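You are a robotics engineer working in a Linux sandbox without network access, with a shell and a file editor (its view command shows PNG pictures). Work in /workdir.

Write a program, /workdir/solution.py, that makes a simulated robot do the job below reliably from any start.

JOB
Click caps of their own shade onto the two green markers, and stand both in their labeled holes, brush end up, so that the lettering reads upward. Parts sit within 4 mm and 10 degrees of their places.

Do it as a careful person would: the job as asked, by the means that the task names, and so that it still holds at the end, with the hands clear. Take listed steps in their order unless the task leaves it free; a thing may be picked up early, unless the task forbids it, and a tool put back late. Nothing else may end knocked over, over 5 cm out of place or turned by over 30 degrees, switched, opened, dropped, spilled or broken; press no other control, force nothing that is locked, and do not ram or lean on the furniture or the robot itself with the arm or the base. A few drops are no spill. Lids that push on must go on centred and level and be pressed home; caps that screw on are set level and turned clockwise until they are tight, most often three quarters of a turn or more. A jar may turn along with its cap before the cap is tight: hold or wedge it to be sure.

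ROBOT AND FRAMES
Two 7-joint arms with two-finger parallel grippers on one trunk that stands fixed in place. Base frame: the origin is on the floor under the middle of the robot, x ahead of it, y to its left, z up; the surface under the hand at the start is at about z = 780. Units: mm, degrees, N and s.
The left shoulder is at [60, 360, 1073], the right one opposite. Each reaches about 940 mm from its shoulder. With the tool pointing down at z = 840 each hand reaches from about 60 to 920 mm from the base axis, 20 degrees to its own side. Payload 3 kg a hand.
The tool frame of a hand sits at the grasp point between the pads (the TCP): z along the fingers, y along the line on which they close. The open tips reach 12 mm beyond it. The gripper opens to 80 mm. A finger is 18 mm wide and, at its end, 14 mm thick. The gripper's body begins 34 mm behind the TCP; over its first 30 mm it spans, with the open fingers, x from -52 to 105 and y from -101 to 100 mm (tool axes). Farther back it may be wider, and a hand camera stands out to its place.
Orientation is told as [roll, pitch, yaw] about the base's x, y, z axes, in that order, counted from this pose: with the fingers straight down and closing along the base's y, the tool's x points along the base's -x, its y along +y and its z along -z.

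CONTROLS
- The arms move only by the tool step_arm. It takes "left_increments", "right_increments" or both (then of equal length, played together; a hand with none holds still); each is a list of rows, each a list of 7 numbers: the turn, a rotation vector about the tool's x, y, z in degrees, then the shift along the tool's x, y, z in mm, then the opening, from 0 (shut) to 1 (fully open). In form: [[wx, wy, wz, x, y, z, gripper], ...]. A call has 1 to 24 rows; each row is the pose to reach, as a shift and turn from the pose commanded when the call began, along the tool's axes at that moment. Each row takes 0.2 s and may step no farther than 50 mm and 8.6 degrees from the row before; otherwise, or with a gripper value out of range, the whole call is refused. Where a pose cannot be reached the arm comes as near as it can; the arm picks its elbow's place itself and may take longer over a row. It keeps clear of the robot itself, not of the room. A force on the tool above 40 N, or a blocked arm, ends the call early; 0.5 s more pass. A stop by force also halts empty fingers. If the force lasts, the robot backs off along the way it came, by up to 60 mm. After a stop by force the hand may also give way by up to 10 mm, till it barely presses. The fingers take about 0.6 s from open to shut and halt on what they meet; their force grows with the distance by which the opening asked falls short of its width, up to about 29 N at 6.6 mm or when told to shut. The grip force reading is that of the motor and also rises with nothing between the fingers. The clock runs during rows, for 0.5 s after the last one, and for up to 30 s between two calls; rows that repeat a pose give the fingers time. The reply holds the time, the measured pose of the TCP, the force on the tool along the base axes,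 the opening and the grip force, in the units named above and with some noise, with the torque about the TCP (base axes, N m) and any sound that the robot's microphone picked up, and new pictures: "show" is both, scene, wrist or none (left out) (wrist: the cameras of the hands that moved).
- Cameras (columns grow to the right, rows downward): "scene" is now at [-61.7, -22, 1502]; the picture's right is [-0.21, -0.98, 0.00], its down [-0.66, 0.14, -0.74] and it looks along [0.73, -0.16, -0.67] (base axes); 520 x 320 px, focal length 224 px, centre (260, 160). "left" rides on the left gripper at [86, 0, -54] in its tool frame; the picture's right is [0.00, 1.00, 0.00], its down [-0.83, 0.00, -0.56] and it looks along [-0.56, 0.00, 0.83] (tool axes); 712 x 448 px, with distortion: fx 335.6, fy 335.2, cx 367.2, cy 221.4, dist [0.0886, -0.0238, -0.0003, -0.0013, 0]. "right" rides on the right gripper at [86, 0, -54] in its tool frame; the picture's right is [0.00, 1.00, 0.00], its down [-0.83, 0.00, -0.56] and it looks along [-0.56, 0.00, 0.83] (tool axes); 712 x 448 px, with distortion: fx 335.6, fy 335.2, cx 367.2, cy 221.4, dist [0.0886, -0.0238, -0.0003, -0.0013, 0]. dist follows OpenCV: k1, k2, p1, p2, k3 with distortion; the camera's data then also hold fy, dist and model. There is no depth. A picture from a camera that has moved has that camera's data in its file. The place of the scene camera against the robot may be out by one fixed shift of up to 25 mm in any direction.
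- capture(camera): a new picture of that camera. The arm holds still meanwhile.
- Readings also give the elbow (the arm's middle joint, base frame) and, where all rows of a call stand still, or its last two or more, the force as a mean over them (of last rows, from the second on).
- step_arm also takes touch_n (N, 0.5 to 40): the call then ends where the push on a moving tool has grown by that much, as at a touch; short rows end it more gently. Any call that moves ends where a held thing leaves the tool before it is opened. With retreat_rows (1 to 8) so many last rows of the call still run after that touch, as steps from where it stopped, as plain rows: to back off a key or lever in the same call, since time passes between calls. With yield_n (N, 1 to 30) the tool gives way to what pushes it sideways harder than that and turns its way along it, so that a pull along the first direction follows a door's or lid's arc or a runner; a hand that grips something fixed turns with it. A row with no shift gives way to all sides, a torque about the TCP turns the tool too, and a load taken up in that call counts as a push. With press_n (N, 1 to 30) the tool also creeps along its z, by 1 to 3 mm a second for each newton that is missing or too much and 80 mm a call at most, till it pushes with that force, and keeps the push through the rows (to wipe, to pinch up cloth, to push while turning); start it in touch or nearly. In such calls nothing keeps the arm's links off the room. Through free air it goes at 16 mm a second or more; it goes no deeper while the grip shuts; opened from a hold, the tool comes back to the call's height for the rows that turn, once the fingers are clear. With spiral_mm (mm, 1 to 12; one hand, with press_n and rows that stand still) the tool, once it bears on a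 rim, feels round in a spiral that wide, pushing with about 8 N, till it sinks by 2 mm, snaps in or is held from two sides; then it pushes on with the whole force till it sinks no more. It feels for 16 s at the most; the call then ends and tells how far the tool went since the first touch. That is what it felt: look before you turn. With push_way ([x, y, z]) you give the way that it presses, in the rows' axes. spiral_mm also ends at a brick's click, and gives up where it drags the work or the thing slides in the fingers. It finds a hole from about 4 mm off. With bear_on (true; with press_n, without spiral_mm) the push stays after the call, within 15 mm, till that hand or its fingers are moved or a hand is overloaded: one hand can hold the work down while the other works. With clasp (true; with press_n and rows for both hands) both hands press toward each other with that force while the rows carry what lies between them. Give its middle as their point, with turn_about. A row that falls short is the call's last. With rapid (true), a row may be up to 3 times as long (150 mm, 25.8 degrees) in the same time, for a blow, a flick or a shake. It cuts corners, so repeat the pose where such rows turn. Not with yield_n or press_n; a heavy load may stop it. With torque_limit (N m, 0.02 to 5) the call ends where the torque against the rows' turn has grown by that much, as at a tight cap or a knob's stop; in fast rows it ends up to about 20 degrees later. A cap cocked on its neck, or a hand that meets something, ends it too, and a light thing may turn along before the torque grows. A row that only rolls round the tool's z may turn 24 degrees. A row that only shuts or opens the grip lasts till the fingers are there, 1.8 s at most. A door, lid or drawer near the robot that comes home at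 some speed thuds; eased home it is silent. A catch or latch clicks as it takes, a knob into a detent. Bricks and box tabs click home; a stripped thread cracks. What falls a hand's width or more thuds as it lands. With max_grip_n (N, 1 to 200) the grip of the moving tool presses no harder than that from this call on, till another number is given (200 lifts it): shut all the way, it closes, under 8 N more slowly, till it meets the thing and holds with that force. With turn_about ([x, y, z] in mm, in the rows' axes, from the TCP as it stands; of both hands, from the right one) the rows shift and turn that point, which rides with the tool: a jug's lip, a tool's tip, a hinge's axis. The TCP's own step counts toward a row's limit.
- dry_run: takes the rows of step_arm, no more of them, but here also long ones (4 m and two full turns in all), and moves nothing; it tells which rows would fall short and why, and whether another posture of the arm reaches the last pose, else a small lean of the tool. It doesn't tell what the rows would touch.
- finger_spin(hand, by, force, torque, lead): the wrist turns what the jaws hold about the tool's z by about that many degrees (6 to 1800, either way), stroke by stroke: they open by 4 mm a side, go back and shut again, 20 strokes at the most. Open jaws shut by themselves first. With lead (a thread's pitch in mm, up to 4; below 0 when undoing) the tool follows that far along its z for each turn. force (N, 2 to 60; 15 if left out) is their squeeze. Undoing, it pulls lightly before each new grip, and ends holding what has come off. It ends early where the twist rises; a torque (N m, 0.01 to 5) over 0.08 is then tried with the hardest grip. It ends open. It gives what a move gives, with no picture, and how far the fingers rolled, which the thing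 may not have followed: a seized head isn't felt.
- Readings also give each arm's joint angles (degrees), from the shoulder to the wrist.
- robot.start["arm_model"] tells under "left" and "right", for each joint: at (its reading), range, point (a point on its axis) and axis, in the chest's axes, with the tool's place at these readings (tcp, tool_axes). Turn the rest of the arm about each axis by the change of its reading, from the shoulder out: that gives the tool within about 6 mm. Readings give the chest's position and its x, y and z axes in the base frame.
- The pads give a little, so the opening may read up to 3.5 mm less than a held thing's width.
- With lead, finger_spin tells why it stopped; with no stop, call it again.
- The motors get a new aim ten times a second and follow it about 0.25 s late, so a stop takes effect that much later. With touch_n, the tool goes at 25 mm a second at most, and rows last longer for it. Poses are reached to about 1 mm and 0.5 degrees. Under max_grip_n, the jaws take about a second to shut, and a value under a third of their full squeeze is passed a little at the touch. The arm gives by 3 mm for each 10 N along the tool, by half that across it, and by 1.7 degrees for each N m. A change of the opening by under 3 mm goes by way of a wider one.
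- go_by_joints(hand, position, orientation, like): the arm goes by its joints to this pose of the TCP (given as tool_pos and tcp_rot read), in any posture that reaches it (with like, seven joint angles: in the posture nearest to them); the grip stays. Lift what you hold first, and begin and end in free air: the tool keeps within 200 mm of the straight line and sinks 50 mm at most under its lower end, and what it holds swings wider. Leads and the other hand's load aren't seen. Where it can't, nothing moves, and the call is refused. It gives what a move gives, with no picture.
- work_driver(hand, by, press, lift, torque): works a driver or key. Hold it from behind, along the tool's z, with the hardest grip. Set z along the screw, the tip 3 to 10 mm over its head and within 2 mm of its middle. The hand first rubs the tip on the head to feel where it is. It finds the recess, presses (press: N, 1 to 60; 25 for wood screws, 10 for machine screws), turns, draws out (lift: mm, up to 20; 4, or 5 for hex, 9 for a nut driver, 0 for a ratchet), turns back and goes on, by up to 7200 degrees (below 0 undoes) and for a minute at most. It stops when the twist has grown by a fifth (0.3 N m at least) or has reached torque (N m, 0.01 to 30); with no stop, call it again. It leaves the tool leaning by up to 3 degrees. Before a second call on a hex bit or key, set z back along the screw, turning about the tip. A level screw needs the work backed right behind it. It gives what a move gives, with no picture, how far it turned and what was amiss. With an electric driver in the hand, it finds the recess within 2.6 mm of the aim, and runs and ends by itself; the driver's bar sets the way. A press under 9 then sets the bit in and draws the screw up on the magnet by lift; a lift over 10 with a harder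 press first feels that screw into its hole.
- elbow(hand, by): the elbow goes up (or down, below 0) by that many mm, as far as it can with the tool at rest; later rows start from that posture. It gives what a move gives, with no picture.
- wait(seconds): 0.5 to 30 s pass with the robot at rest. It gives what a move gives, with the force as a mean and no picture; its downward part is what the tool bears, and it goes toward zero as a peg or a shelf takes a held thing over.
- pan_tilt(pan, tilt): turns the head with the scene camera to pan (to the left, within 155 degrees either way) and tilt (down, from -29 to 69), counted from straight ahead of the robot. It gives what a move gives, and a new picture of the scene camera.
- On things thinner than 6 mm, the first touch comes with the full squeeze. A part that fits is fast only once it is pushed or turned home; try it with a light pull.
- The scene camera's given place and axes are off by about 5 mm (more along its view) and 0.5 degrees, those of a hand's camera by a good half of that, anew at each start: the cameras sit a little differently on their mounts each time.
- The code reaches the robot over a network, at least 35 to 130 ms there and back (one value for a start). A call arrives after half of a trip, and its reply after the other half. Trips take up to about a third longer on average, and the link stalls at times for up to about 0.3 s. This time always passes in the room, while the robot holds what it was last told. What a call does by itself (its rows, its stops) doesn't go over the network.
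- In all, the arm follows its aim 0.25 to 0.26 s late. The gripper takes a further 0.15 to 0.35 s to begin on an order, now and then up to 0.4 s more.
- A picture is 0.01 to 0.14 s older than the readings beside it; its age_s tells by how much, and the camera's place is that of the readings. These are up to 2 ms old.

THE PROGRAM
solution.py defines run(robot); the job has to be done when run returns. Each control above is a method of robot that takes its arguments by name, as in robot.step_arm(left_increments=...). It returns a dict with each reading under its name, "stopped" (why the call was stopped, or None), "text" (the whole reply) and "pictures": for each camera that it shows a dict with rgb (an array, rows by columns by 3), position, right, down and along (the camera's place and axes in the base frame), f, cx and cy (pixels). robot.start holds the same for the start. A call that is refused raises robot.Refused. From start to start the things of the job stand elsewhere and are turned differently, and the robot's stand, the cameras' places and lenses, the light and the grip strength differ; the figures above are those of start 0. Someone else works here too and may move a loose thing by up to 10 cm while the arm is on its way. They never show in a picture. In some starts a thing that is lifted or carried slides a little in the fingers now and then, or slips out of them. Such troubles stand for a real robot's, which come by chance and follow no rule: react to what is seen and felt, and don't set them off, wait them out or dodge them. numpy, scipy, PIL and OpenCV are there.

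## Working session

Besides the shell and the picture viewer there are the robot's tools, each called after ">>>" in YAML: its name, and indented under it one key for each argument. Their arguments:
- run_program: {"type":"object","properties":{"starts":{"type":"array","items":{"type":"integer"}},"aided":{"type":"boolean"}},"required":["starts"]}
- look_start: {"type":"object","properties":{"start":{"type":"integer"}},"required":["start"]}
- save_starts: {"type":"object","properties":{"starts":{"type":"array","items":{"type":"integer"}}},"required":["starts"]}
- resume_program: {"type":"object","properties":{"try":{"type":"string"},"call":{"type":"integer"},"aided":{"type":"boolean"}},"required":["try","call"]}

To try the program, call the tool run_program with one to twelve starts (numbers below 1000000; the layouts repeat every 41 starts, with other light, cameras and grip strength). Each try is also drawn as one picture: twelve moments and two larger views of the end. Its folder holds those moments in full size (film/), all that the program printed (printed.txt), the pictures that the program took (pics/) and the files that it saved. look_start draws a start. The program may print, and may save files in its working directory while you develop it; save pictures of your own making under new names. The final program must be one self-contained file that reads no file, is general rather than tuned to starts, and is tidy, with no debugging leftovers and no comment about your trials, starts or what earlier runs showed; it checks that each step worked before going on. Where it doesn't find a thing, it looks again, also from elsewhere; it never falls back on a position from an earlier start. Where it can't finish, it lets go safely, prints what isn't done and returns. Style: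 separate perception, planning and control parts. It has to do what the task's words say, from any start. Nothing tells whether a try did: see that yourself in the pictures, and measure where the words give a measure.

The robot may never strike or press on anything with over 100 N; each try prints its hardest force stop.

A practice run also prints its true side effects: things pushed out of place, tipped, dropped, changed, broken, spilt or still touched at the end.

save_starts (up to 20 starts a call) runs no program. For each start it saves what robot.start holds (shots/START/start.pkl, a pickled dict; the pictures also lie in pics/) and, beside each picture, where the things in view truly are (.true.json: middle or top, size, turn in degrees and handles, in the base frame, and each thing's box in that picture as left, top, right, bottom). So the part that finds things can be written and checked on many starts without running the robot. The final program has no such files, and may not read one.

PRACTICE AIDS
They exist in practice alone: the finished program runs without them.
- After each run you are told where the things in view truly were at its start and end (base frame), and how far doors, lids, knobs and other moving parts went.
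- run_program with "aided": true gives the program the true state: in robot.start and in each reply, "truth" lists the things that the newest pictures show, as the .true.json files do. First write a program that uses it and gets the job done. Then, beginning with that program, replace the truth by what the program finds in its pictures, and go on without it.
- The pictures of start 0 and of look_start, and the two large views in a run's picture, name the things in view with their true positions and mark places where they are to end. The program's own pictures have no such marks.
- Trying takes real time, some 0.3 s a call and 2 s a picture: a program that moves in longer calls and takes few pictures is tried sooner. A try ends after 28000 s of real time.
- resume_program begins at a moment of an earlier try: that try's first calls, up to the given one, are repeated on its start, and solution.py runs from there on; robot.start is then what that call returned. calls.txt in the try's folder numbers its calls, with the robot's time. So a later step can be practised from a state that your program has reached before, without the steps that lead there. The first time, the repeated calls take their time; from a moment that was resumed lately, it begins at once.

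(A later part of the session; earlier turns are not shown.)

```bash
cd /workdir && cat src/a_geometry.py src/b1_camera.py src/b2_fit.py
```

```text
"""Cap the two green markers and stand them, brush end up, in their labeled holes.

One hand holds a marker while the other clicks on caps of its shade. Each capped marker is
laid on bare table; then they are taken up again near the brush end and lowered into the stand.
Units are mm, degrees and N. Poses are 4 x 4 matrices, in the base frame unless said otherwise.
"""
import copy
import itertools
import warnings
from dataclasses import dataclass, field
from functools import cached_property, lru_cache

import cv2
import numpy as np
from scipy.ndimage import gaussian_filter1d, map_coordinates
from scipy.spatial.distance import cdist
from scipy.spatial.transform import Rotation

HANDS = ("left", "right")
OTHER = {"left": "right", "right": "left"}
SIDE = {"left": 1, "right": -1}
UP = np.array([0.0, 0.0, 1.0])
TOOL_DOWN = np.diag([-1.0, 1.0, -1.0])
TABLE_Z = 780.0
WORK_RADIUS = 1050.0
FAR = 50.0  # clearances beyond this are all alike

# A part's x runs along it: toward a cap's mouth, toward a marker's brush end.
BARREL_HALF, BARREL_RADIUS = 44.0, 6.5
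CAP_HALF, CAP_RADIUS = 17.5, 6.75
NECK_END, NIB_END = 62.5, 70.5
CAPPED_HALF = BARREL_HALF + 2 * CAP_HALF
SHADES = ("dark", "light")
PALE = 0.48  # blue over green, midway between the two shades of cap

# The stand's origin is the middle of its top; x runs along the row of holes, y toward the labels.
STAND_HALF, STAND_HEIGHT = (40.0, 26.0), 46.0
HOLE_PITCH, HOLE_DEPTH = 20.0, 36.0


# ---------------------------------------------------------------- geometry

def unit(v):
    v = np.asarray(v, float)
    return v / np.linalg.norm(v, axis=-1, keepdims=True)


def pose(position=(0, 0, 0), rotation=np.eye(3)):
    T = np.eye(4)
    T[:3, :3], T[:3, 3] = rotation, position
    return T


def shift(x=0.0, y=0.0, z=0.0):
    return pose((x, y, z))


def turn(x=0.0, y=0.0, z=0.0):
    """Rotation given as a rotation vector in degrees."""
    return pose(rotation=cv2.Rodrigues(np.radians(np.array([x, y, z], float)))[0])


def frame(position, x, z):
    """Pose with the given x axis and its z axis as near to z as that allows."""
    x = unit(x)
    y = unit(np.cross(z, x))
    return pose(position, np.c_[x, y, np.cross(x, y)])


def inverse(T):
    return pose(-T[:3, :3].T @ T[:3, 3], T[:3, :3].T)


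def carry(T, points):
    return np.asarray(points, float) @ T[:3, :3].T + T[:3, 3]


def rotation_vector(R):
    return np.degrees(Rotation.from_matrix(R).as_rotvec())


def gap(A, B):
    """Distance and angle between two poses."""
    return (np.linalg.norm(A[:3, 3] - B[:3, 3]),
            np.linalg.norm(rotation_vector(A[:3, :3].T @ B[:3, :3])))


def between(A, B, share):
    """The pose that share of the way from A to B."""
    D = inverse(A) @ B
    return A @ shift(*share * D[:3, 3]) @ turn(*share * rotation_vector(D[:3, :3]))


def tool_pose(position, angles):
    return pose(position, Rotation.from_euler("xyz", angles, degrees=True).as_matrix() @ TOOL_DOWN)


def tool_angles(T):
    with warnings.catch_warnings():
        warnings.simplefilter("ignore")
        return Rotation.from_matrix(T[:3, :3] @ TOOL_DOWN).as_euler("xyz", degrees=True)

class Solid:
    """Boxes, each a low and a high corner, with points spread over them for measuring clearances."""

    def __init__(self, boxes):
        self.boxes = np.array(boxes, float)
        skins = []
        for low, high in self.boxes:
            step = 5 if min(high - low) < 19 else 12 if min(high - low) < 100 else 20
            grid = np.stack(np.meshgrid(*(np.linspace(a, b, 2 + int((b - a) / step)) for a, b in zip(low, high))), -1)
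            skins.append(grid[((grid == low) | (grid == high)).any(-1)])
        self.points = np.vstack(skins)

    def distance(self, T, points):
        """From the solid at pose T to the nearest of some points, FAR at most; below 0 for a point inside."""
        points = carry(inverse(T), points)
        rough = np.maximum(self.boxes[:, 0].min(0) - points, points - self.boxes[:, 1].max(0)).max(1)
        if rough.min() > FAR:
            return FAR
        points = points[rough <= FAR, None]
        outside = np.maximum(self.boxes[:, 0] - points, points - self.boxes[:, 1])
        distances = np.linalg.norm(np.maximum(outside, 0), axis=-1) + np.minimum(outside.max(-1), 0)
        return min(distances.min(), FAR)

    def hides(self, T, eye, points):
        """Whether the solid at pose T, taken 1 mm larger, comes between an eye and each of some points."""
        rays = np.moveaxis((points - eye) @ T[:3, :3] + 1e-9, -1, 0)[..., None]
        sides = np.moveaxis(self.boxes + [[-1], [1]] - carry(inverse(T), eye), 0, -1)
        low, high = ([bound / ray for bound, ray in zip(side, rays)] for side in sides)
        enter, leave = np.minimum(low, high).max(0), np.maximum(low, high).min(0)
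        return ((0 < enter) & (enter < np.minimum(leave, 1))).any(-1)


@lru_cache(None)
def hand_solid(opening):
    """Fingers, body, camera and wrist in the tool frame."""
    fingers = [((-half, min(a, b), z0), (half, max(a, b), z1)) for s in (-1, 1)
               for half, z0, z1, a, b in ((9, -6, 12, s * opening / 2, s * (opening / 2 + 15)),
                                          (11, -34, -6, s * (opening / 2 + 7), s * (opening / 2 + 27)))]
    return Solid(fingers + [((-33, -101, -100), (33, 101, -34)), ((-52, -35, -100), (-33, 35, -34)),
                            ((33, -18, -80), (105, 18, -34)), ((-52, -52, -250), (52, 52, -100))])


@lru_cache(None)
def part_solid(kind, capped):
    def rod(x0, x1, radius):
        return (min(x0, x1), -radius, -radius), (max(x0, x1), radius, radius)

    if kind == "stand":
        return Solid([((-STAND_HALF[0], -STAND_HALF[1], -STAND_HEIGHT), (*STAND_HALF, 0))])
    if kind == "cap":
        return Solid([rod(-CAP_HALF, CAP_HALF, CAP_RADIUS)])
    return Solid([rod(-BARREL_HALF, BARREL_HALF, BARREL_RADIUS)]
                 + [rod(end * BARREL_HALF, end * CAPPED_HALF, CAP_RADIUS) for end in capped]
                 + [rod(end * a, end * b, radius) for end in {-1, 1} - capped
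                    for a, b, radius in ((BARREL_HALF, 59, 4.9), (59, NIB_END, 2.5))])



# ---------------------------------------------------------------- perception: cameras


class View:
    """One picture, with its camera's pose and the colour maps that the parts show up in."""

    def __init__(self, picture, camera, gain=(1, 1, 1)):
        self.rgb = np.asarray(picture["rgb"], np.float32) * np.asarray(gain, np.float32)
        self.camera = camera
        self.screens = []  # solids in the way, each with its pose
        self.f = picture["f"]
        self.matrix = np.array([[self.f, 0, picture["cx"]],
                                [0, picture.get("fy", self.f), picture["cy"]], [0, 0, 1]], float)
        self.dist = np.array(picture.get("dist", np.zeros(5)), float)

    def project(self, points):
        q = (np.asarray(points, float) - self.camera[:3, 3]) @ self.camera[:3, :3]
        depth = np.maximum(q[..., 2], 1.0)
        x, y = q[..., 0] / depth, q[..., 1] / depth
        k1, k2, p1, p2, k3 = self.dist
        r = np.minimum(x * x + y * y, 2.0)
        radial = 1 + r * (k1 + r * (k2 + r * k3))
        u = x * radial + 2 * p1 * x * y + p2 * (r + 2 * x * x)
        v = y * radial + 2 * p2 * x * y + p1 * (r + 2 * y * y)
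        return np.stack([u, v], -1) * self.matrix[[0, 1], [0, 1]] + self.matrix[:2, 2]

    def on_plane(self, pixels, z):
        flat = cv2.undistortPoints(np.asarray(pixels, float).reshape(-1, 1, 2), self.matrix, self.dist)
        rays = np.c_[flat.reshape(-1, 2), np.ones(len(flat))] @ self.camera[:3, :3].T
        eye = self.camera[:3, 3]
        return eye + rays * ((z - eye[2]) / np.minimum(rays[:, 2], -1e-3))[:, None]

    def scale(self, point):
        """Pixels per mm at a point."""
        return self.f / max((point - self.camera[:3, 3]) @ self.camera[:3, 2], 20.0)

    @cached_property
    def chroma(self):
        """Linear measures of greenness (caps, nibs) and blueness (barrels), for exact edges."""
        r, g, b = self.rgb.transpose(2, 0, 1)
        return {"green": g - (r + b) / 2, "teal": (g + b) / 2 - r}

    @cached_property
    def likeness(self):
        """From 0 to 1, how much each pixel looks like a cap or nib, and like a barrel."""
        r, g, b = cv2.GaussianBlur(self.rgb, (0, 0), 0.6).transpose(2, 0, 1)
        cool = (g + b) / 2
        return {"green": ramp((g - (r + b) / 2) / (g + 15), 0.08, 0.2) * ramp((g - r) / (g + 15), -0.02, 0.05)
                * ramp((r - b) / (g + 15), -0.08, 0.02),
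                "teal": ramp(cool, 190, 150) * np.minimum(ramp((b - r) / (cool + 15), 0.04, 0.14),
                                                          ramp((g - r) / (cool + 15), 0.02, 0.12))}

    def cover(self, pieces):
        """The pixels that convex pieces cover, each given by its corners."""
        mask = np.zeros(self.rgb.shape[:2], np.uint8)
        for corners in pieces:
            if (corners.mean(0) - self.camera[:3, 3]) @ self.camera[:3, 2] > 20:
                cv2.fillConvexPoly(mask, cv2.convexHull(np.round(self.project(corners)).astype(np.int32)), 1)
        return mask

    def behind(self, parts):
        """The same view, in which what lies behind these parts doesn't count."""
        view = copy.copy(self)
        view.screens = self.screens + [(part.solid, part.pose) for part in parts]
        return view

    def relative_to(self, T):
        """The same view, with all places told in the frame of a pose."""
        view = copy.copy(self)
        view.camera = inverse(T) @ self.camera
        view.screens = [(solid, inverse(T) @ where) for solid, where in self.screens]
        return view

    def shows(self, points):
        """Whether each point is in the picture, with nothing known in the way."""
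        points, pixels = np.asarray(points, float), self.project(points)
        shown = np.all((pixels >= 4) & (pixels <= np.array(self.rgb.shape[1::-1]) - 5), axis=-1)
        for solid, T in self.screens:
            shown[shown] = ~solid.hides(T, self.camera[:3, 3], points[shown])
        return shown


def ramp(values, zero, one):
    return np.clip((values - zero) / (one - zero), 0, 1)


def sample(image, pixels):
    return map_coordinates(image, [pixels[..., 1], pixels[..., 0]], order=1, mode="nearest")


def find_edges(image, pixels, normals, reach):
    """Along each normal, the offset of the steepest fall within reach, and its height."""
    offsets = np.arange(-reach - 3, reach + 3.01, 0.5)
    profile = sample(image, pixels[:, None] + offsets[:, None] * normals[:, None])
    fall = -gaussian_filter1d(profile, 1.6, axis=1, order=1)
    near = np.exp(-0.5 * (offsets / (1.3 * reach)) ** 2) * (np.abs(offsets) <= reach)
    k = np.clip(np.argmax(fall * near, axis=1), 1, len(offsets) - 2)
    a, b, c = (fall[np.arange(len(k)), k + i] for i in (-1, 0, 1))
    peak = np.clip(0.5 * (a - c) / np.minimum(a - 2 * b + c, -1e-9), -1, 1)
    return offsets[k] + 0.5 * peak, np.maximum(b, 0)


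def robust_step(residual, params, sigma, weight, width):
    """One Gauss-Newton step with outliers damped; the params' prior is 0 +- sigma."""
    r = residual(params)
    J = np.stack([residual(params + 0.01 * e) - r for e in np.eye(len(params))], 1) / 0.01
    w = weight / (1 + (r / width) ** 2)
    prior = width ** 2 / np.asarray(sigma, float) ** 2
    return params - np.linalg.solve(J.T @ (J * w[:, None]) + np.diag(prior), J.T @ (w * r) + prior * params)


def pad_edges(opening):
    """Points on the edges of the dark finger pads (tool frame), with tangents and outward normals."""
    edges = []
    for s in (-1, 1):
        y = opening / 2
        edges += [([8.65, s * (y + 9.42 - 0.012 * z), z], [0, 0, 1], [0, s, 0]) for z in np.linspace(-3, 7, 10)]
        edges += [([x, s * (y + 8.05), -5.8], [1, 0, 0], [0, s, 0]) for x in np.linspace(-6, 6, 8)]
        edges += [([8.65, s * (y + d), 9.5], [0, 1, 0], [0, 0, 1]) for d in np.linspace(2.5, 7, 6)]
        edges += [([-8.0, s * (y + d), -5.8], [0, 1, 0], [-1, 0, 0]) for d in np.linspace(1.5, 6, 6)]
    return np.array(edges, float).transpose(1, 0, 2)


def calibrate(picture, tool, opening):
    """A hand camera's true pose in the tool frame and its white balance, from the open fingers.

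    Also returns the share of the pads' outline that was found.
    """
    given = inverse(tool) @ pose(picture["position"], np.c_[picture["right"], picture["down"], picture["along"]])
    given[:3, :3] = Rotation.from_matrix(given[:3, :3]).as_matrix()
    view = View(picture, given)
    grey = view.rgb.mean(2)
    points, tangents, outward = pad_edges(opening)

    def pixels(params, where=points):
        view.camera = given @ shift(*params[:3]) @ turn(z=params[3])
        return view.project(where)

    zero = np.zeros(4)
    normals = unit((pixels(zero, points + 0.1 * tangents) - pixels(zero))[:, ::-1] * [1, -1])
    normals *= np.sign(((pixels(zero, points + 0.1 * outward) - pixels(zero)) * normals).sum(1))[:, None]
    dark = -np.log(cv2.GaussianBlur(grey, (0, 0), 1.5) + 15)

    across = np.arange(-8, 8.1, 1.0)
    shifts = np.array(list(itertools.product(across, across, np.arange(-15, 15.1, 2.5))))
    at = pixels(zero, points - (shifts @ given[:3, :3].T)[:, None])
    contrast = np.clip(sample(dark, at - 3 * normals) - sample(dark, at + 3 * normals), -0.3, 0.7)
    params = np.r_[shifts[contrast.mean(1).argmax()], 0]
    for reach in (5, 3, 2, 2):
        at = pixels(params)
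        offset, height = find_edges(dark if reach > 2 else -grey, at, normals, reach)
        found = at + offset[:, None] * normals
        weight = np.minimum(height / np.median(height), 1)
        for _ in range(3):
            params = robust_step(lambda p: ((pixels(p) - found) * normals).sum(1), params,
                                 (5, 5, 10, 0.5), weight, reach / 4)
    share = np.mean(np.abs(((pixels(params) - found) * normals).sum(1)) < 1)
    flanks = [[x, s * (opening / 2 + 7.8 - 0.12 * z), z] for s in (-1, 1) for x in (-3, 0, 3) for z in (-11, -14, -17)]
    white = np.array([np.median(sample(view.rgb[..., c], view.project(flanks))) for c in range(3)])
    return view.camera, white.mean() / white, share


# ---------------------------------------------------------------- perception: fitting outlines

def square(x, radius, chamfer):
    a, b = radius, radius - chamfer
    return [[x, y, z] for y, z in ((a, -b), (a, b), (b, a), (-b, a), (-a, b), (-a, -b), (-b, -a), (b, -a))]


def disc(x, radius):
    return [[x, radius * np.cos(t), radius * np.sin(t)] for t in np.arange(12) * np.pi / 6]


def cap_corners(mouth, way):
    """A cap with its mouth at x = mouth and its closed end further along way."""
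    back = mouth + way * 2 * CAP_HALF
    return np.array(square(mouth, CAP_RADIUS, 2.4) + square(back - way * 1.2, CAP_RADIUS, 2.4)
                    + square(back, CAP_RADIUS - 1.0, 2.0))


def cap_shape():
    """A shape is a list of convex pieces, each a colour and its corners."""
    return [("green", cap_corners(CAP_HALF, -1))]


def marker_shape(capped):
    pieces = [("teal", np.array(square(-BARREL_HALF, BARREL_RADIUS, 1.5) + square(BARREL_HALF, BARREL_RADIUS, 1.5)))]
    for end in (1, -1):
        if end in capped:
            pieces.append(("green", cap_corners(end * BARREL_HALF, end)))
            continue
        pieces.append(("teal", np.array(disc(end * BARREL_HALF, 4.9) + disc(end * 55.5, 4.9)
                                        + disc(end * 60.0, 3.2) + disc(end * NECK_END, 2.4))))
        pieces.append(("green", np.array(disc(end * NECK_END, 1.9) + disc(end * (NIB_END - 3), 1.2)
                                         + disc(end * NIB_END, 0.3))))
    return pieces


def stand_shape():
    """The two green labels on the stand's top."""
    return [("green", np.array([[s * HOLE_PITCH + x, y, 0] for x in (-15.3, 15.3) for y in (12.6, 23.4)]))
            for s in (-1, 1)]


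def within(hull, pixels):
    sides = np.roll(hull, -1, 0) - hull
    offsets = pixels[:, None] - hull
    return np.all(sides[:, 0] * offsets[..., 1] - sides[:, 1] * offsets[..., 0] >= 0, axis=1)


def outline(shape, T, view):
    """Points on the visible outline of a shape (in its own frame), their pixels, normals and colours."""
    hulls, lines = [], []
    for k, (colour, corners) in enumerate(shape):
        pixels = view.project(carry(T, corners))
        order = cv2.convexHull(pixels.astype(np.float32), returnPoints=False)[:, 0]
        hulls.append(pixels[order])
        lines += [(k, corners[a], corners[b]) for a, b in zip(order, np.roll(order, -1))]
    eye = carry(inverse(T), view.camera[:3, 3])
    for k, (colour, corners) in enumerate(shape):
        if k and colour == "green" and abs(corners[0, 0]) == BARREL_HALF:
            for a, b in zip(corners[:8], np.roll(corners[:8], -1, 0)):
                if unit((a + b) * [0, 1, 1]) @ unit(eye - a) > 0.3:
                    lines.append((-k, *((a, b) if a[0] < 0 else (b, a))))
    starts, ends = (np.array([line[i] for line in lines]) for i in (1, 2))
    counts = np.round(np.linalg.norm(ends - starts, axis=1) / 1.2).astype(int)
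    line = np.repeat(np.arange(len(lines)), counts)
    share = np.concatenate([(np.arange(n) + 0.5) / max(n, 1) for n in counts])
    along = (ends - starts)[line]
    points = starts[line] + share[:, None] * along
    piece = np.array([k for k, _, _ in lines])[line]
    pixels = view.project(carry(T, points))
    tangents = view.project(carry(T, points + 0.1 * unit(along))) - pixels
    normals = unit(tangents[:, ::-1] * [1, -1] + 1e-9)
    keep = view.shows(carry(T, points))
    for k, hull in enumerate(hulls):
        keep &= (piece < 0) | (piece == k) | ~within(hull, pixels + normals)
    colours = np.array([colour for colour, _ in shape])[np.abs(piece)]
    return points[keep], pixels[keep], normals[keep], colours[keep]


def outline_score(shape, T, views):
    """From -1 to 1: how well the shape's colours fill its outline and end there."""
    scores = []
    for view in views:
        _, pixels, normals, colours = outline(shape, T, view)
        for colour, image in view.likeness.items():
            on = colours == colour
            step = max(1.5, {"green": 1.1, "teal": 2.2}[colour] * view.scale(T[:3, 3])) * normals
            scores += list(sample(image, (pixels - step)[on]) - sample(image, (pixels + step)[on]))
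    return np.sum(scores) / max(len(scores), 40)


def fit_shape(shape, place, sigma, views, reaches=(5, 3, 2, 1, 1), params=None):
    """Moves a shape, whose pose is place(params), until its outline lies on the edges seen.

    Each round seeks the edges within one of the reaches (mm). Returns the params and their score.
    """
    params = np.zeros(len(sigma)) if params is None else np.array(params, float)
    for reach in reaches:
        T, terms = place(params), []
        for view in views:
            points, pixels, normals, colours = outline(shape, T, view)
            span = max(reach * view.scale(T[:3, 3]), 1.5)
            for colour in set(colours):
                on = colours == colour
                exact = reach < 1
                offset, height = find_edges((view.chroma if exact else view.likeness)[colour],
                                            pixels[on], normals[on], span)
                weight = np.minimum(height / (3.0 if exact else 0.1), 1) ** 2
                terms.append((view, points[on], pixels[on] + offset[:, None] * normals[on], normals[on], weight))
        if not terms:
            break

        def residual(p):
            T = place(p)
            return np.concatenate([((view.project(carry(T, points)) - found) * normals).sum(1)
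                                   for view, points, found, normals, _ in terms])

        for _ in range(2):
            params = robust_step(residual, params, sigma, np.concatenate([t[4] for t in terms]), max(span / 2, 0.8))
    return params, outline_score(shape, place(params), views)
```

```bash
cd /workdir && cat src/b3_detect.py src/b4_world.py
```

```text
# ---------------------------------------------------------------- perception: finding the parts

SHARP = 0.95  # pixels per mm that it takes to tell markers and caps from other things
GOOD_FIT = {"cap": 0.6, "marker": 0.4, "stand": 0.6}  # the score from which an outline counts as found


@dataclass(eq=False)
class Part:
    """A cap, a marker or the stand, as last seen or felt."""
    kind: str
    pose: np.ndarray
    capped: set = field(default_factory=set)  # a marker's ends (1, -1) that wear a cap
    score: float = 0.0  # how well its outline fitted
    sharpness: float = 0.0  # pixels per mm of the view that it is known from
    shade: str = ""  # of the stand: the shade of the hole at +x
    lean: float = 0.0  # evidence that +x is the mouth or the brush end
    grip: np.ndarray = None  # its pose in the tool frame while it is held
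    misses: int = 0  # how often a cap has failed to click on
    misfits: set = field(default_factory=set)  # a marker's ends that a cap would not stay on
    stood: bool = False

    @property
    def shape(self):
        if self.kind == "marker":
            return marker_shape(self.capped)
        return cap_shape() if self.kind == "cap" else stand_shape()

    @property
    def solid(self):
        return part_solid(self.kind, frozenset(self.capped))

    @property
    def pieces(self):
        return [carry(self.pose, corners) for _, corners in self.shape]

    @property
    def position(self):
        return self.pose[:3, 3]

    @property
    def upright(self):
        return abs(self.pose[2, 0]) > 0.8

    @property
    def open_ends(self):
        return sorted({-1, 1} - self.capped)

    def revise(self, T):
        """Takes a new pose; what was known of its way round counts only if the axis has stayed."""
        self.lean *= T[:3, 0] @ self.pose[:3, 0] > 0.9
        self.pose = T

    def flip(self):
        self.pose = self.pose @ turn(z=180)
        self.capped = {-end for end in self.capped}
        self.lean = -self.lean


def blobs(view, colour, z):
    """Middle, direction, length and width on the plane at height z of each patch of a colour."""
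    mask = (view.likeness[colour] > 0.5).astype(np.uint8)
    mask = cv2.morphologyEx(mask, cv2.MORPH_CLOSE, np.ones((3, 3), np.uint8))
    for contour in cv2.findContours(mask, cv2.RETR_EXTERNAL, cv2.CHAIN_APPROX_NONE)[0]:
        if len(contour) >= 12:
            points = view.on_plane(contour[:, 0], z)[:, :2].astype(np.float32)
            middle, (a, b), angle = cv2.minAreaRect(points)
            if np.hypot(*middle) < WORK_RADIUS and view.scale(np.r_[middle, z]) > 0.8 * SHARP:
                yield np.r_[middle, z], angle + (90 if b > a else 0), max(a, b), min(a, b)


def fit_resting(part, view, reaches=(5, 3, 2, 1), shape=None):
    """Refines the place and heading of a part that rests on something."""
    start = part.pose

    def place(p):
        return shift(*(start[:3, 3] + [p[0], p[1], 0])) @ turn(z=p[2]) @ pose(rotation=start[:3, :3])

    params, part.score = fit_shape(shape or part.shape, place, (20, 20, 20), [view], reaches)
    part.pose = place(params)
    part.sharpness = view.scale(part.position)
    return part


def fit_askew(part, guesses, views):
    """The pose of a part that may lean or lie on something, from several views, and its least score in them."""
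    fits, eye = [], views[-1].camera[:3, 3]
    for rise, guess in itertools.product((0, 8, 16), guesses):
        start = shift(*(eye - guess[:3, 3]) * rise / (eye[2] - guess[2, 3])) @ guess

        def place(p):
            return shift(*p[:3]) @ start @ turn(*p[3:])

        roll = 20 if abs(guess[2, 0]) > 0.8 else 0.1
        T = place(fit_shape(part.shape, place, (20, 20, 20, roll, 10, 10), views, (7, 4, 2, 1, 0.8))[0])
        fits.append((T, min(outline_score(part.shape, T, [view]) for view in views)))
        if fits[-1][1] > 0.75:
            break
    return max(fits, key=lambda fit: fit[1])


def fit_held(part, views):
    """A held part's pose in the fingers, where it can slide and tilt but hardly turn aside, and its score.

    The views are told in the tool frame of the holding hand.
    """
    def place(p):
        return shift(y=p[1]) @ turn(y=p[3]) @ turn(z=p[4]) @ shift(*p[2] * across) @ part.grip @ shift(p[0])

    def fit(params, reaches):
        return fit_shape(part.shape, place, (8, 0.4, 3, 8, 0.7), views, reaches, params)

    def merit(params):
        return outline_score(part.shape, place(params), views) - abs(params[0]) / 1000

    across, reach = np.cross(part.grip[:3, 0], [0, 1, 0]), 0.6 * part.solid.points[:, 0].max()
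    params = max((fit((0, 0, 0, tilt, 0), (6, 4, 2))[0] for tilt in (0, -12, 12)), key=merit)
    params = max((np.r_[slide, params[1:]] for slide in np.arange(-reach, reach, 1.2)), key=merit)
    params, score = fit(params, (2, 1, 0.8, 0.8))
    return place(params), score


def in_sight(part, view):
    """The share of a part that is in the picture and not hidden."""
    return np.mean(view.shows(np.vstack(part.pieces)))


def colours_at(view, T, points):
    pixels = view.project(carry(T, points))
    return np.stack([sample(view.rgb[..., c], pixels) for c in range(3)], -1)


def paleness(view, pieces):
    """Blue over green on caps, leaving out glare: higher for the light shade."""
    mask = cv2.erode(view.cover(pieces), np.ones((3, 3), np.uint8))
    rgb = view.rgb[(mask > 0) & (view.likeness["green"] > 0.5)]
    if len(rgb) < 3:
        return PALE
    rgb = rgb[rgb[:, 1] >= np.percentile(rgb[:, 1], 30)]
    return np.percentile(rgb[:, 2] / rgb[:, 1], 30)


def shade_of(view, pieces):
    return SHADES[int(paleness(view, pieces) > PALE)]


def table_picture(view, image, z, middle, half, step):
    """A picture resampled on the level plane at height z, rows along x; also what is seen, and where."""
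    x, y = np.meshgrid(*(np.arange(m - half, m + half, step) for m in middle[:2]), indexing="ij")
    points = np.stack([x, y, np.full_like(x, z)], -1)
    pixels = view.project(points).astype(np.float32)
    return cv2.remap(image, pixels[..., 0], pixels[..., 1], cv2.INTER_LINEAR), view.shows(points), points


def contrast(image, inner, outer):
    """At each pixel, the mean under one mask less the mean under another."""
    return cv2.filter2D(image, -1, np.float32(inner / inner.sum() - outer / outer.sum()))


def scan_plane(view, images, z, angles, match):
    """Slides and turns a pattern over the plane at height z; yields its best scores and poses, best first.

    match gets the resampled images and the pattern's own x and y, and gives a score for each place.
    """
    middle = view.on_plane([view.matrix[:2, 2]], z)[0]
    maps, seen, points = zip(*(table_picture(view, image, z, middle, 340, 2.0) for image in images))
    grid = np.stack(np.meshgrid(*[np.arange(-46, 47, 2.0)] * 2, indexing="ij"), -1)
    scores = np.array([match(*maps, *np.moveaxis(grid @ turn(z=angle)[:2, :2], -1, 0)) for angle in angles])
    best, points = scores.max(0) * seen[0] * (np.hypot(*points[0].T[:2]).T < WORK_RADIUS), points[0]
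    while True:
        i, j = np.unravel_index(best.argmax(), best.shape)
        T = shift(*points[i, j]) @ turn(z=angles[scores[:, i, j].argmax()])
        yield best[i, j], T
        best[np.all(np.abs(carry(inverse(T), points.reshape(-1, 3))[:, :2]) < (90, 14), 1).reshape(best.shape)] = 0


def markers_along(view, T):
    """The markers, with or without caps, that best explain the colours along a line."""
    x, y = np.meshgrid(np.arange(-115, 116.0), np.arange(-6, 6.1))
    pixels = view.project(carry(T, np.stack([x, y, 0 * x], -1)))
    teal, green = (2 * np.sort(sample(view.likeness[colour], pixels), axis=0)[-width:].mean(0) - 0.8
                   for colour, width in (("teal", 5), ("green", 10)))

    def agreement(offset, capped):
        at = x[0] - offset
        low, high = (BARREL_HALF if end in capped else NECK_END - 2 for end in (-1, 1))
        return (teal[(at > -low) & (at < high)].sum()
                + sum(green[np.abs(end * at - BARREL_HALF - CAP_HALF) < CAP_HALF].sum() for end in capped))

    guesses = [max((agreement(offset, capped), offset, capped) for offset in range(-35, 36))
               for capped in ((), (1,), (-1,), (1, -1))]
    return [Part("marker", T @ shift(offset), set(capped))
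            for merit, offset, capped in guesses if merit > max(guesses)[0] - 20]


def overlap(view, pieces, others):
    """The share of some pieces that lies, in the picture, on others."""
    mask = view.cover(pieces) > 0
    return view.cover(others)[mask].sum() / max(mask.sum(), 1)


def distinct(view, parts):
    """Of parts that explain the same pixels, those that fit best."""
    kept = []
    for part in sorted(parts, key=lambda p: -p.score):
        if all(overlap(view, part.pieces, other.pieces) < 0.3 for other in kept):
            kept.append(part)
    return kept


def find_markers(view):
    """Teal barrels with a green cap or a green nib at an end."""
    def bar(teal, x, y):
        flanks = [contrast(teal, (np.abs(x) < 44) & (np.abs(y) < 5), (np.abs(x) < 44) & (np.abs(y - side) < 3))
                  for side in (-14, 14)]
        return np.minimum(*flanks)

    fits, scan = [], scan_plane(view, [view.likeness["teal"]], TABLE_Z + BARREL_RADIUS + 1, range(0, 180, 9), bar)
    for match, T in itertools.islice(scan, 6):
        if match < 0.25:
            break
        barrel = fit_resting(Part("marker", T), view, (5, 3), marker_shape(())[:1])
        fits += [fit_resting(marker, view, (4, 3, 2, 1)) for marker in markers_along(view, barrel.pose)]
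    found = []
    tips = [[[end * x, y, 0] for x in range(62, 72) for y in (-1, 0, 1)] for end in (1, -1)]
    for marker in distinct(view, fits):
        green = np.sort(sample(view.likeness["green"], view.project(carry(marker.pose, tips))), axis=1)[:, -4]
        if marker.score > GOOD_FIT["marker"] and green.max() > 0.4 and in_sight(marker, view) == 1 and marker.sharpness > SHARP:
            if marker.capped:
                marker.shade = shade_of(view, [carry(marker.pose, cap_corners(end * BARREL_HALF, end))
                                               for end in marker.capped])
            found.append(marker)
    return found


def seems_loose(cap, view):
    """Whether all round a cap can be seen, and no barrel goes on from an end of it."""
    around = carry(cap.pose, cap_corners(CAP_HALF, -1) * [1.3, 1.6, 1.6])
    beyond = [view.project(carry(cap.pose, [[end * (CAP_HALF + x), y, 0] for x in range(3, 30, 3) for y in (-4, 0, 4)]))
              for end in (1, -1)]
    return view.shows(around).all() and max(sample(view.likeness["teal"], pixels).mean() for pixels in beyond) < 0.6


def find_caps(view):
    """Green things with the outline of a lying or standing cap."""
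    fits = []
    for middle, angle, length, width in blobs(view, "green", TABLE_Z + CAP_RADIUS):
        if not (12 < length < 100 and 8 < width < 55):
            continue
        raised = view.on_plane(view.project(middle), TABLE_Z + CAP_HALF)[0]
        guesses = [shift(*middle) @ turn(z=angle + a) for a in (0, -25, 25, 90)]
        guesses += [shift(*raised) @ turn(z=a) @ turn(y=90) for a in (0, 30, 60)]
        if length > 50:
            guesses += [shift(*(s * (length / 2 - 14) * turn(z=angle)[:3, 0])) @ T for T in guesses for s in (-1, 1)]
        fits += [fit_resting(Part("cap", T), view, (6, 3, 1.5, 1)) for T in guesses]
    found = [cap for cap in distinct(view, fits)
             if cap.score > GOOD_FIT["cap"] and cap.sharpness > SHARP and in_sight(cap, view) > 0.6]
    for cap in found:
        cap.shade = shade_of(view, cap.pieces)
    return found


def find_stand(view):
    """The stand, by its two dark holes beside two green labels."""
    def top(light, green, x, y):
        x = np.abs(np.abs(x) - HOLE_PITCH)
        face = (x < 19) & (np.abs(y) < 25)
        hole, label = (x < 7) & (np.abs(y) < 7), (x < 15) & (np.abs(y - 18) < 5)
        wood = face & ~label & ((x > 10) | (np.abs(y) > 10))
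        return np.clip(contrast(light, wood, hole), 0, 1.5) * contrast(green, label, face & ~label)

    light = np.log(cv2.GaussianBlur(view.rgb[..., 0], (0, 0), 1) + 20)
    match, T = next(scan_plane(view, [light, view.likeness["green"]], TABLE_Z + STAND_HEIGHT, range(0, 360, 10), top))
    stand = fit_resting(Part("stand", T), view, (4, 2, 1, 0.8))
    if match < 0.15 or stand.score < GOOD_FIT["stand"] or in_sight(stand, view) < 1:
        return []
    reds = [np.percentile(colours_at(view, stand.pose, [[s * HOLE_PITCH + x, y, 0] for x in range(-13, 14)
                                                        for y in (14, 18, 22)])[:, 0], 75) for s in (1, -1)]
    stand.shade = SHADES[int(reds[0] > reds[1])]
    return [stand]


def face_pictures(part, view, radius, x, y):
    """The brightness, on a grid, of each long face that is turned to the camera."""
    grid = np.stack([*np.meshgrid(x, y), np.zeros((len(y), len(x)))], -1)
    for roll in (0, 90, 180, 270):
        face = part.pose @ turn(x=roll) @ shift(z=radius)
        if face[:3, 2] @ unit(view.camera[:3, 3] - face[:3, 3]) > 0.45:
            yield np.log(colours_at(view, face, grid).mean(-1) + 10)


def read_grooves(cap, view):
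    """Evidence that a cap's mouth is at +x: three grooves ring its closed half."""
    x, evidence = np.arange(-14, 14.1, 0.25), 0.0
    for face in face_pictures(cap, view, CAP_RADIUS, x, np.arange(-3, 3.1, 0.5)):
        ripple = face.mean(0) - gaussian_filter1d(face.mean(0), 5)
        closed, mouth = (abs(np.mean((ripple * np.exp(2j * np.pi * x / 3.5))[np.abs(x - middle) < 5.25]))
                         for middle in (-8, 8))
        evidence += (closed - mouth) / (closed + mouth + 0.004)
    return evidence


def read_lettering(marker, view):
    """Evidence that a marker's lettering reads toward +x: the wave beside it has a crest in its middle."""
    step, evidence = 0.25, 0.0
    x, y = np.meshgrid(np.arange(-15, 15.1, step), np.arange(-3, 3.1, step))
    wave = np.exp(-0.5 * ((y - 2 * np.cos(2 * np.pi * x / 7.25)) / 0.8) ** 2) * (np.abs(x) < 12.7)
    for face in face_pictures(marker, view, BARREL_RADIUS, np.arange(-43, 43.1, step), np.arange(-4.5, 4.6, step)):
        face = np.float32(face - np.median(face, axis=1, keepdims=True))
        forward, backward = (cv2.matchTemplate(face, np.float32(w - w.mean(1, keepdims=True)), cv2.TM_CCOEFF_NORMED)
                             [:, np.r_[:18, -18:0]].max() for w in (wave, wave[::-1]))
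        evidence += 3 * (forward - backward) * ramp(max(forward, backward), 0.4, 0.6)
    return evidence


def clutter_map(view, middle):
    """Points of the table round middle, and for each whether it is unseen or unlike bare table."""
    rgb, seen, points = table_picture(view, cv2.GaussianBlur(view.rgb, (0, 0), 2), TABLE_Z, middle, 300, 5.0)
    logs = np.log(rgb + 10)
    looks = np.dstack([logs.mean(-1) / 0.9, (logs[..., 0] - logs[..., 1]) / 0.17, (logs[..., 1] - logs[..., 2]) / 0.2])
    usual = np.median(looks[seen & (np.linalg.norm(points - middle, axis=-1) < 200)], axis=0)
    return points.reshape(-1, 3), (~seen | (np.abs(looks - usual).max(-1) > 1)).ravel()

# ---------------------------------------------------------------- perception: the state of the table


class World:
    """The stand, the green markers and the loose caps, as far as they are known."""

    def __init__(self):
        self.parts = []
        self.hints = []  # places where something was lost from sight
        self.front = None  # a place on the table before the stand, as that was first seen

    def of(self, kind, shade=None):
        return [part for part in self.parts if part.kind == kind and shade in (None, part.shade)]

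    @property
    def resting(self):
        return [part for part in self.parts if part.grip is None]

    @property
    def stand(self):
        return next(iter(self.of("stand")), None)

    def missing(self, shades):
        """What has not been found of the things that the markers of some shades need."""
        lacking = [] if self.stand else ["the stand"]
        for shade in shades:
            markers = self.of("marker", shade)
            if len(markers) != 1:
                lacking.append(f"the {shade} green marker")
            elif len(self.of("cap", shade)) < len(markers[0].open_ends):
                lacking.append(f"a {shade} green cap")
        return lacking

    def forget(self, part):
        self.parts.remove(part)
        self.hints.append(part.position.copy())

    def absorb(self, view):
        """Takes in what a view shows; returns the parts that were seen in it."""
        view = view.behind(part for part in self.parts if part.stood)
        seen = [self.merge(part, view) for part in find_stand(view)]
        if self.stand and not seen and self.is_gone(self.stand, view):
            self.forget(self.stand)
        bare, view = view, view.behind(self.of("stand"))
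        seen += [self.merge(part, view) for part in find_markers(view)]
        others = seen + [marker for marker in self.of("marker") if in_sight(marker, view) < 1]
        seen += [self.merge(cap, view) for cap in find_caps(view)
                 if seems_loose(cap, bare) and not self.is_explained(cap, others, view)]
        for part in self.resting:
            if part not in seen + [self.stand] and not part.stood and self.is_gone(part, view, seen):
                self.forget(part)
        self.settle_shades()
        if self.stand and self.front is None:
            self.front = self.stand.position * [1, 1, 0] + [-140, 0, TABLE_Z]
        return seen

    @staticmethod
    def is_explained(part, seen, view):
        """Whether other parts take up a part's place in the picture."""
        return overlap(view, part.pieces, [piece for other in seen for piece in other.pieces]) > 0.6

    def is_gone(self, part, view, seen=()):
        """Whether a view shows a part's place well, and the part isn't there."""
        return (in_sight(part, view) == 1 and view.scale(part.position) > SHARP
                and (self.is_explained(part, seen, view) or fit_resting(copy.copy(part), view, (4, 2)).score < 0.2))

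    def merge(self, new, view):
        """Adds a newly seen part, or brings the known part at its place up to date."""
        old = next((old for old in self.resting if old.kind == new.kind and not old.stood
                    and (new.kind == "stand" or overlap(view, new.pieces, old.pieces) > 0.3)), None)
        if old is None:
            self.parts.append(new)
            return new
        if new.sharpness * new.score > 0.8 * old.sharpness * old.score or gap(old.pose, new.pose)[0] > 12:
            if new.kind != "stand" and new.pose[:3, 0] @ old.pose[:3, 0] < 0:
                new.flip()
            old.revise(new.pose)
            old.capped, old.score, old.sharpness = new.capped, new.score, new.sharpness
            old.shade = new.shade or old.shade
        return old

    def settle_shades(self):
        """A marker without caps has the shade that the other marker has not."""
        markers = self.of("marker")
        if len(markers) == 2:
            for marker, other in itertools.permutations(markers):
                if other.capped and not marker.capped:
                    marker.shade = SHADES[1 - SHADES.index(other.shade)]

    def hole(self, shade):
        """The pose of the mouth of the hole that is labeled with a shade."""
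        return self.stand.pose @ shift(HOLE_PITCH if shade == self.stand.shade else -HOLE_PITCH)
```

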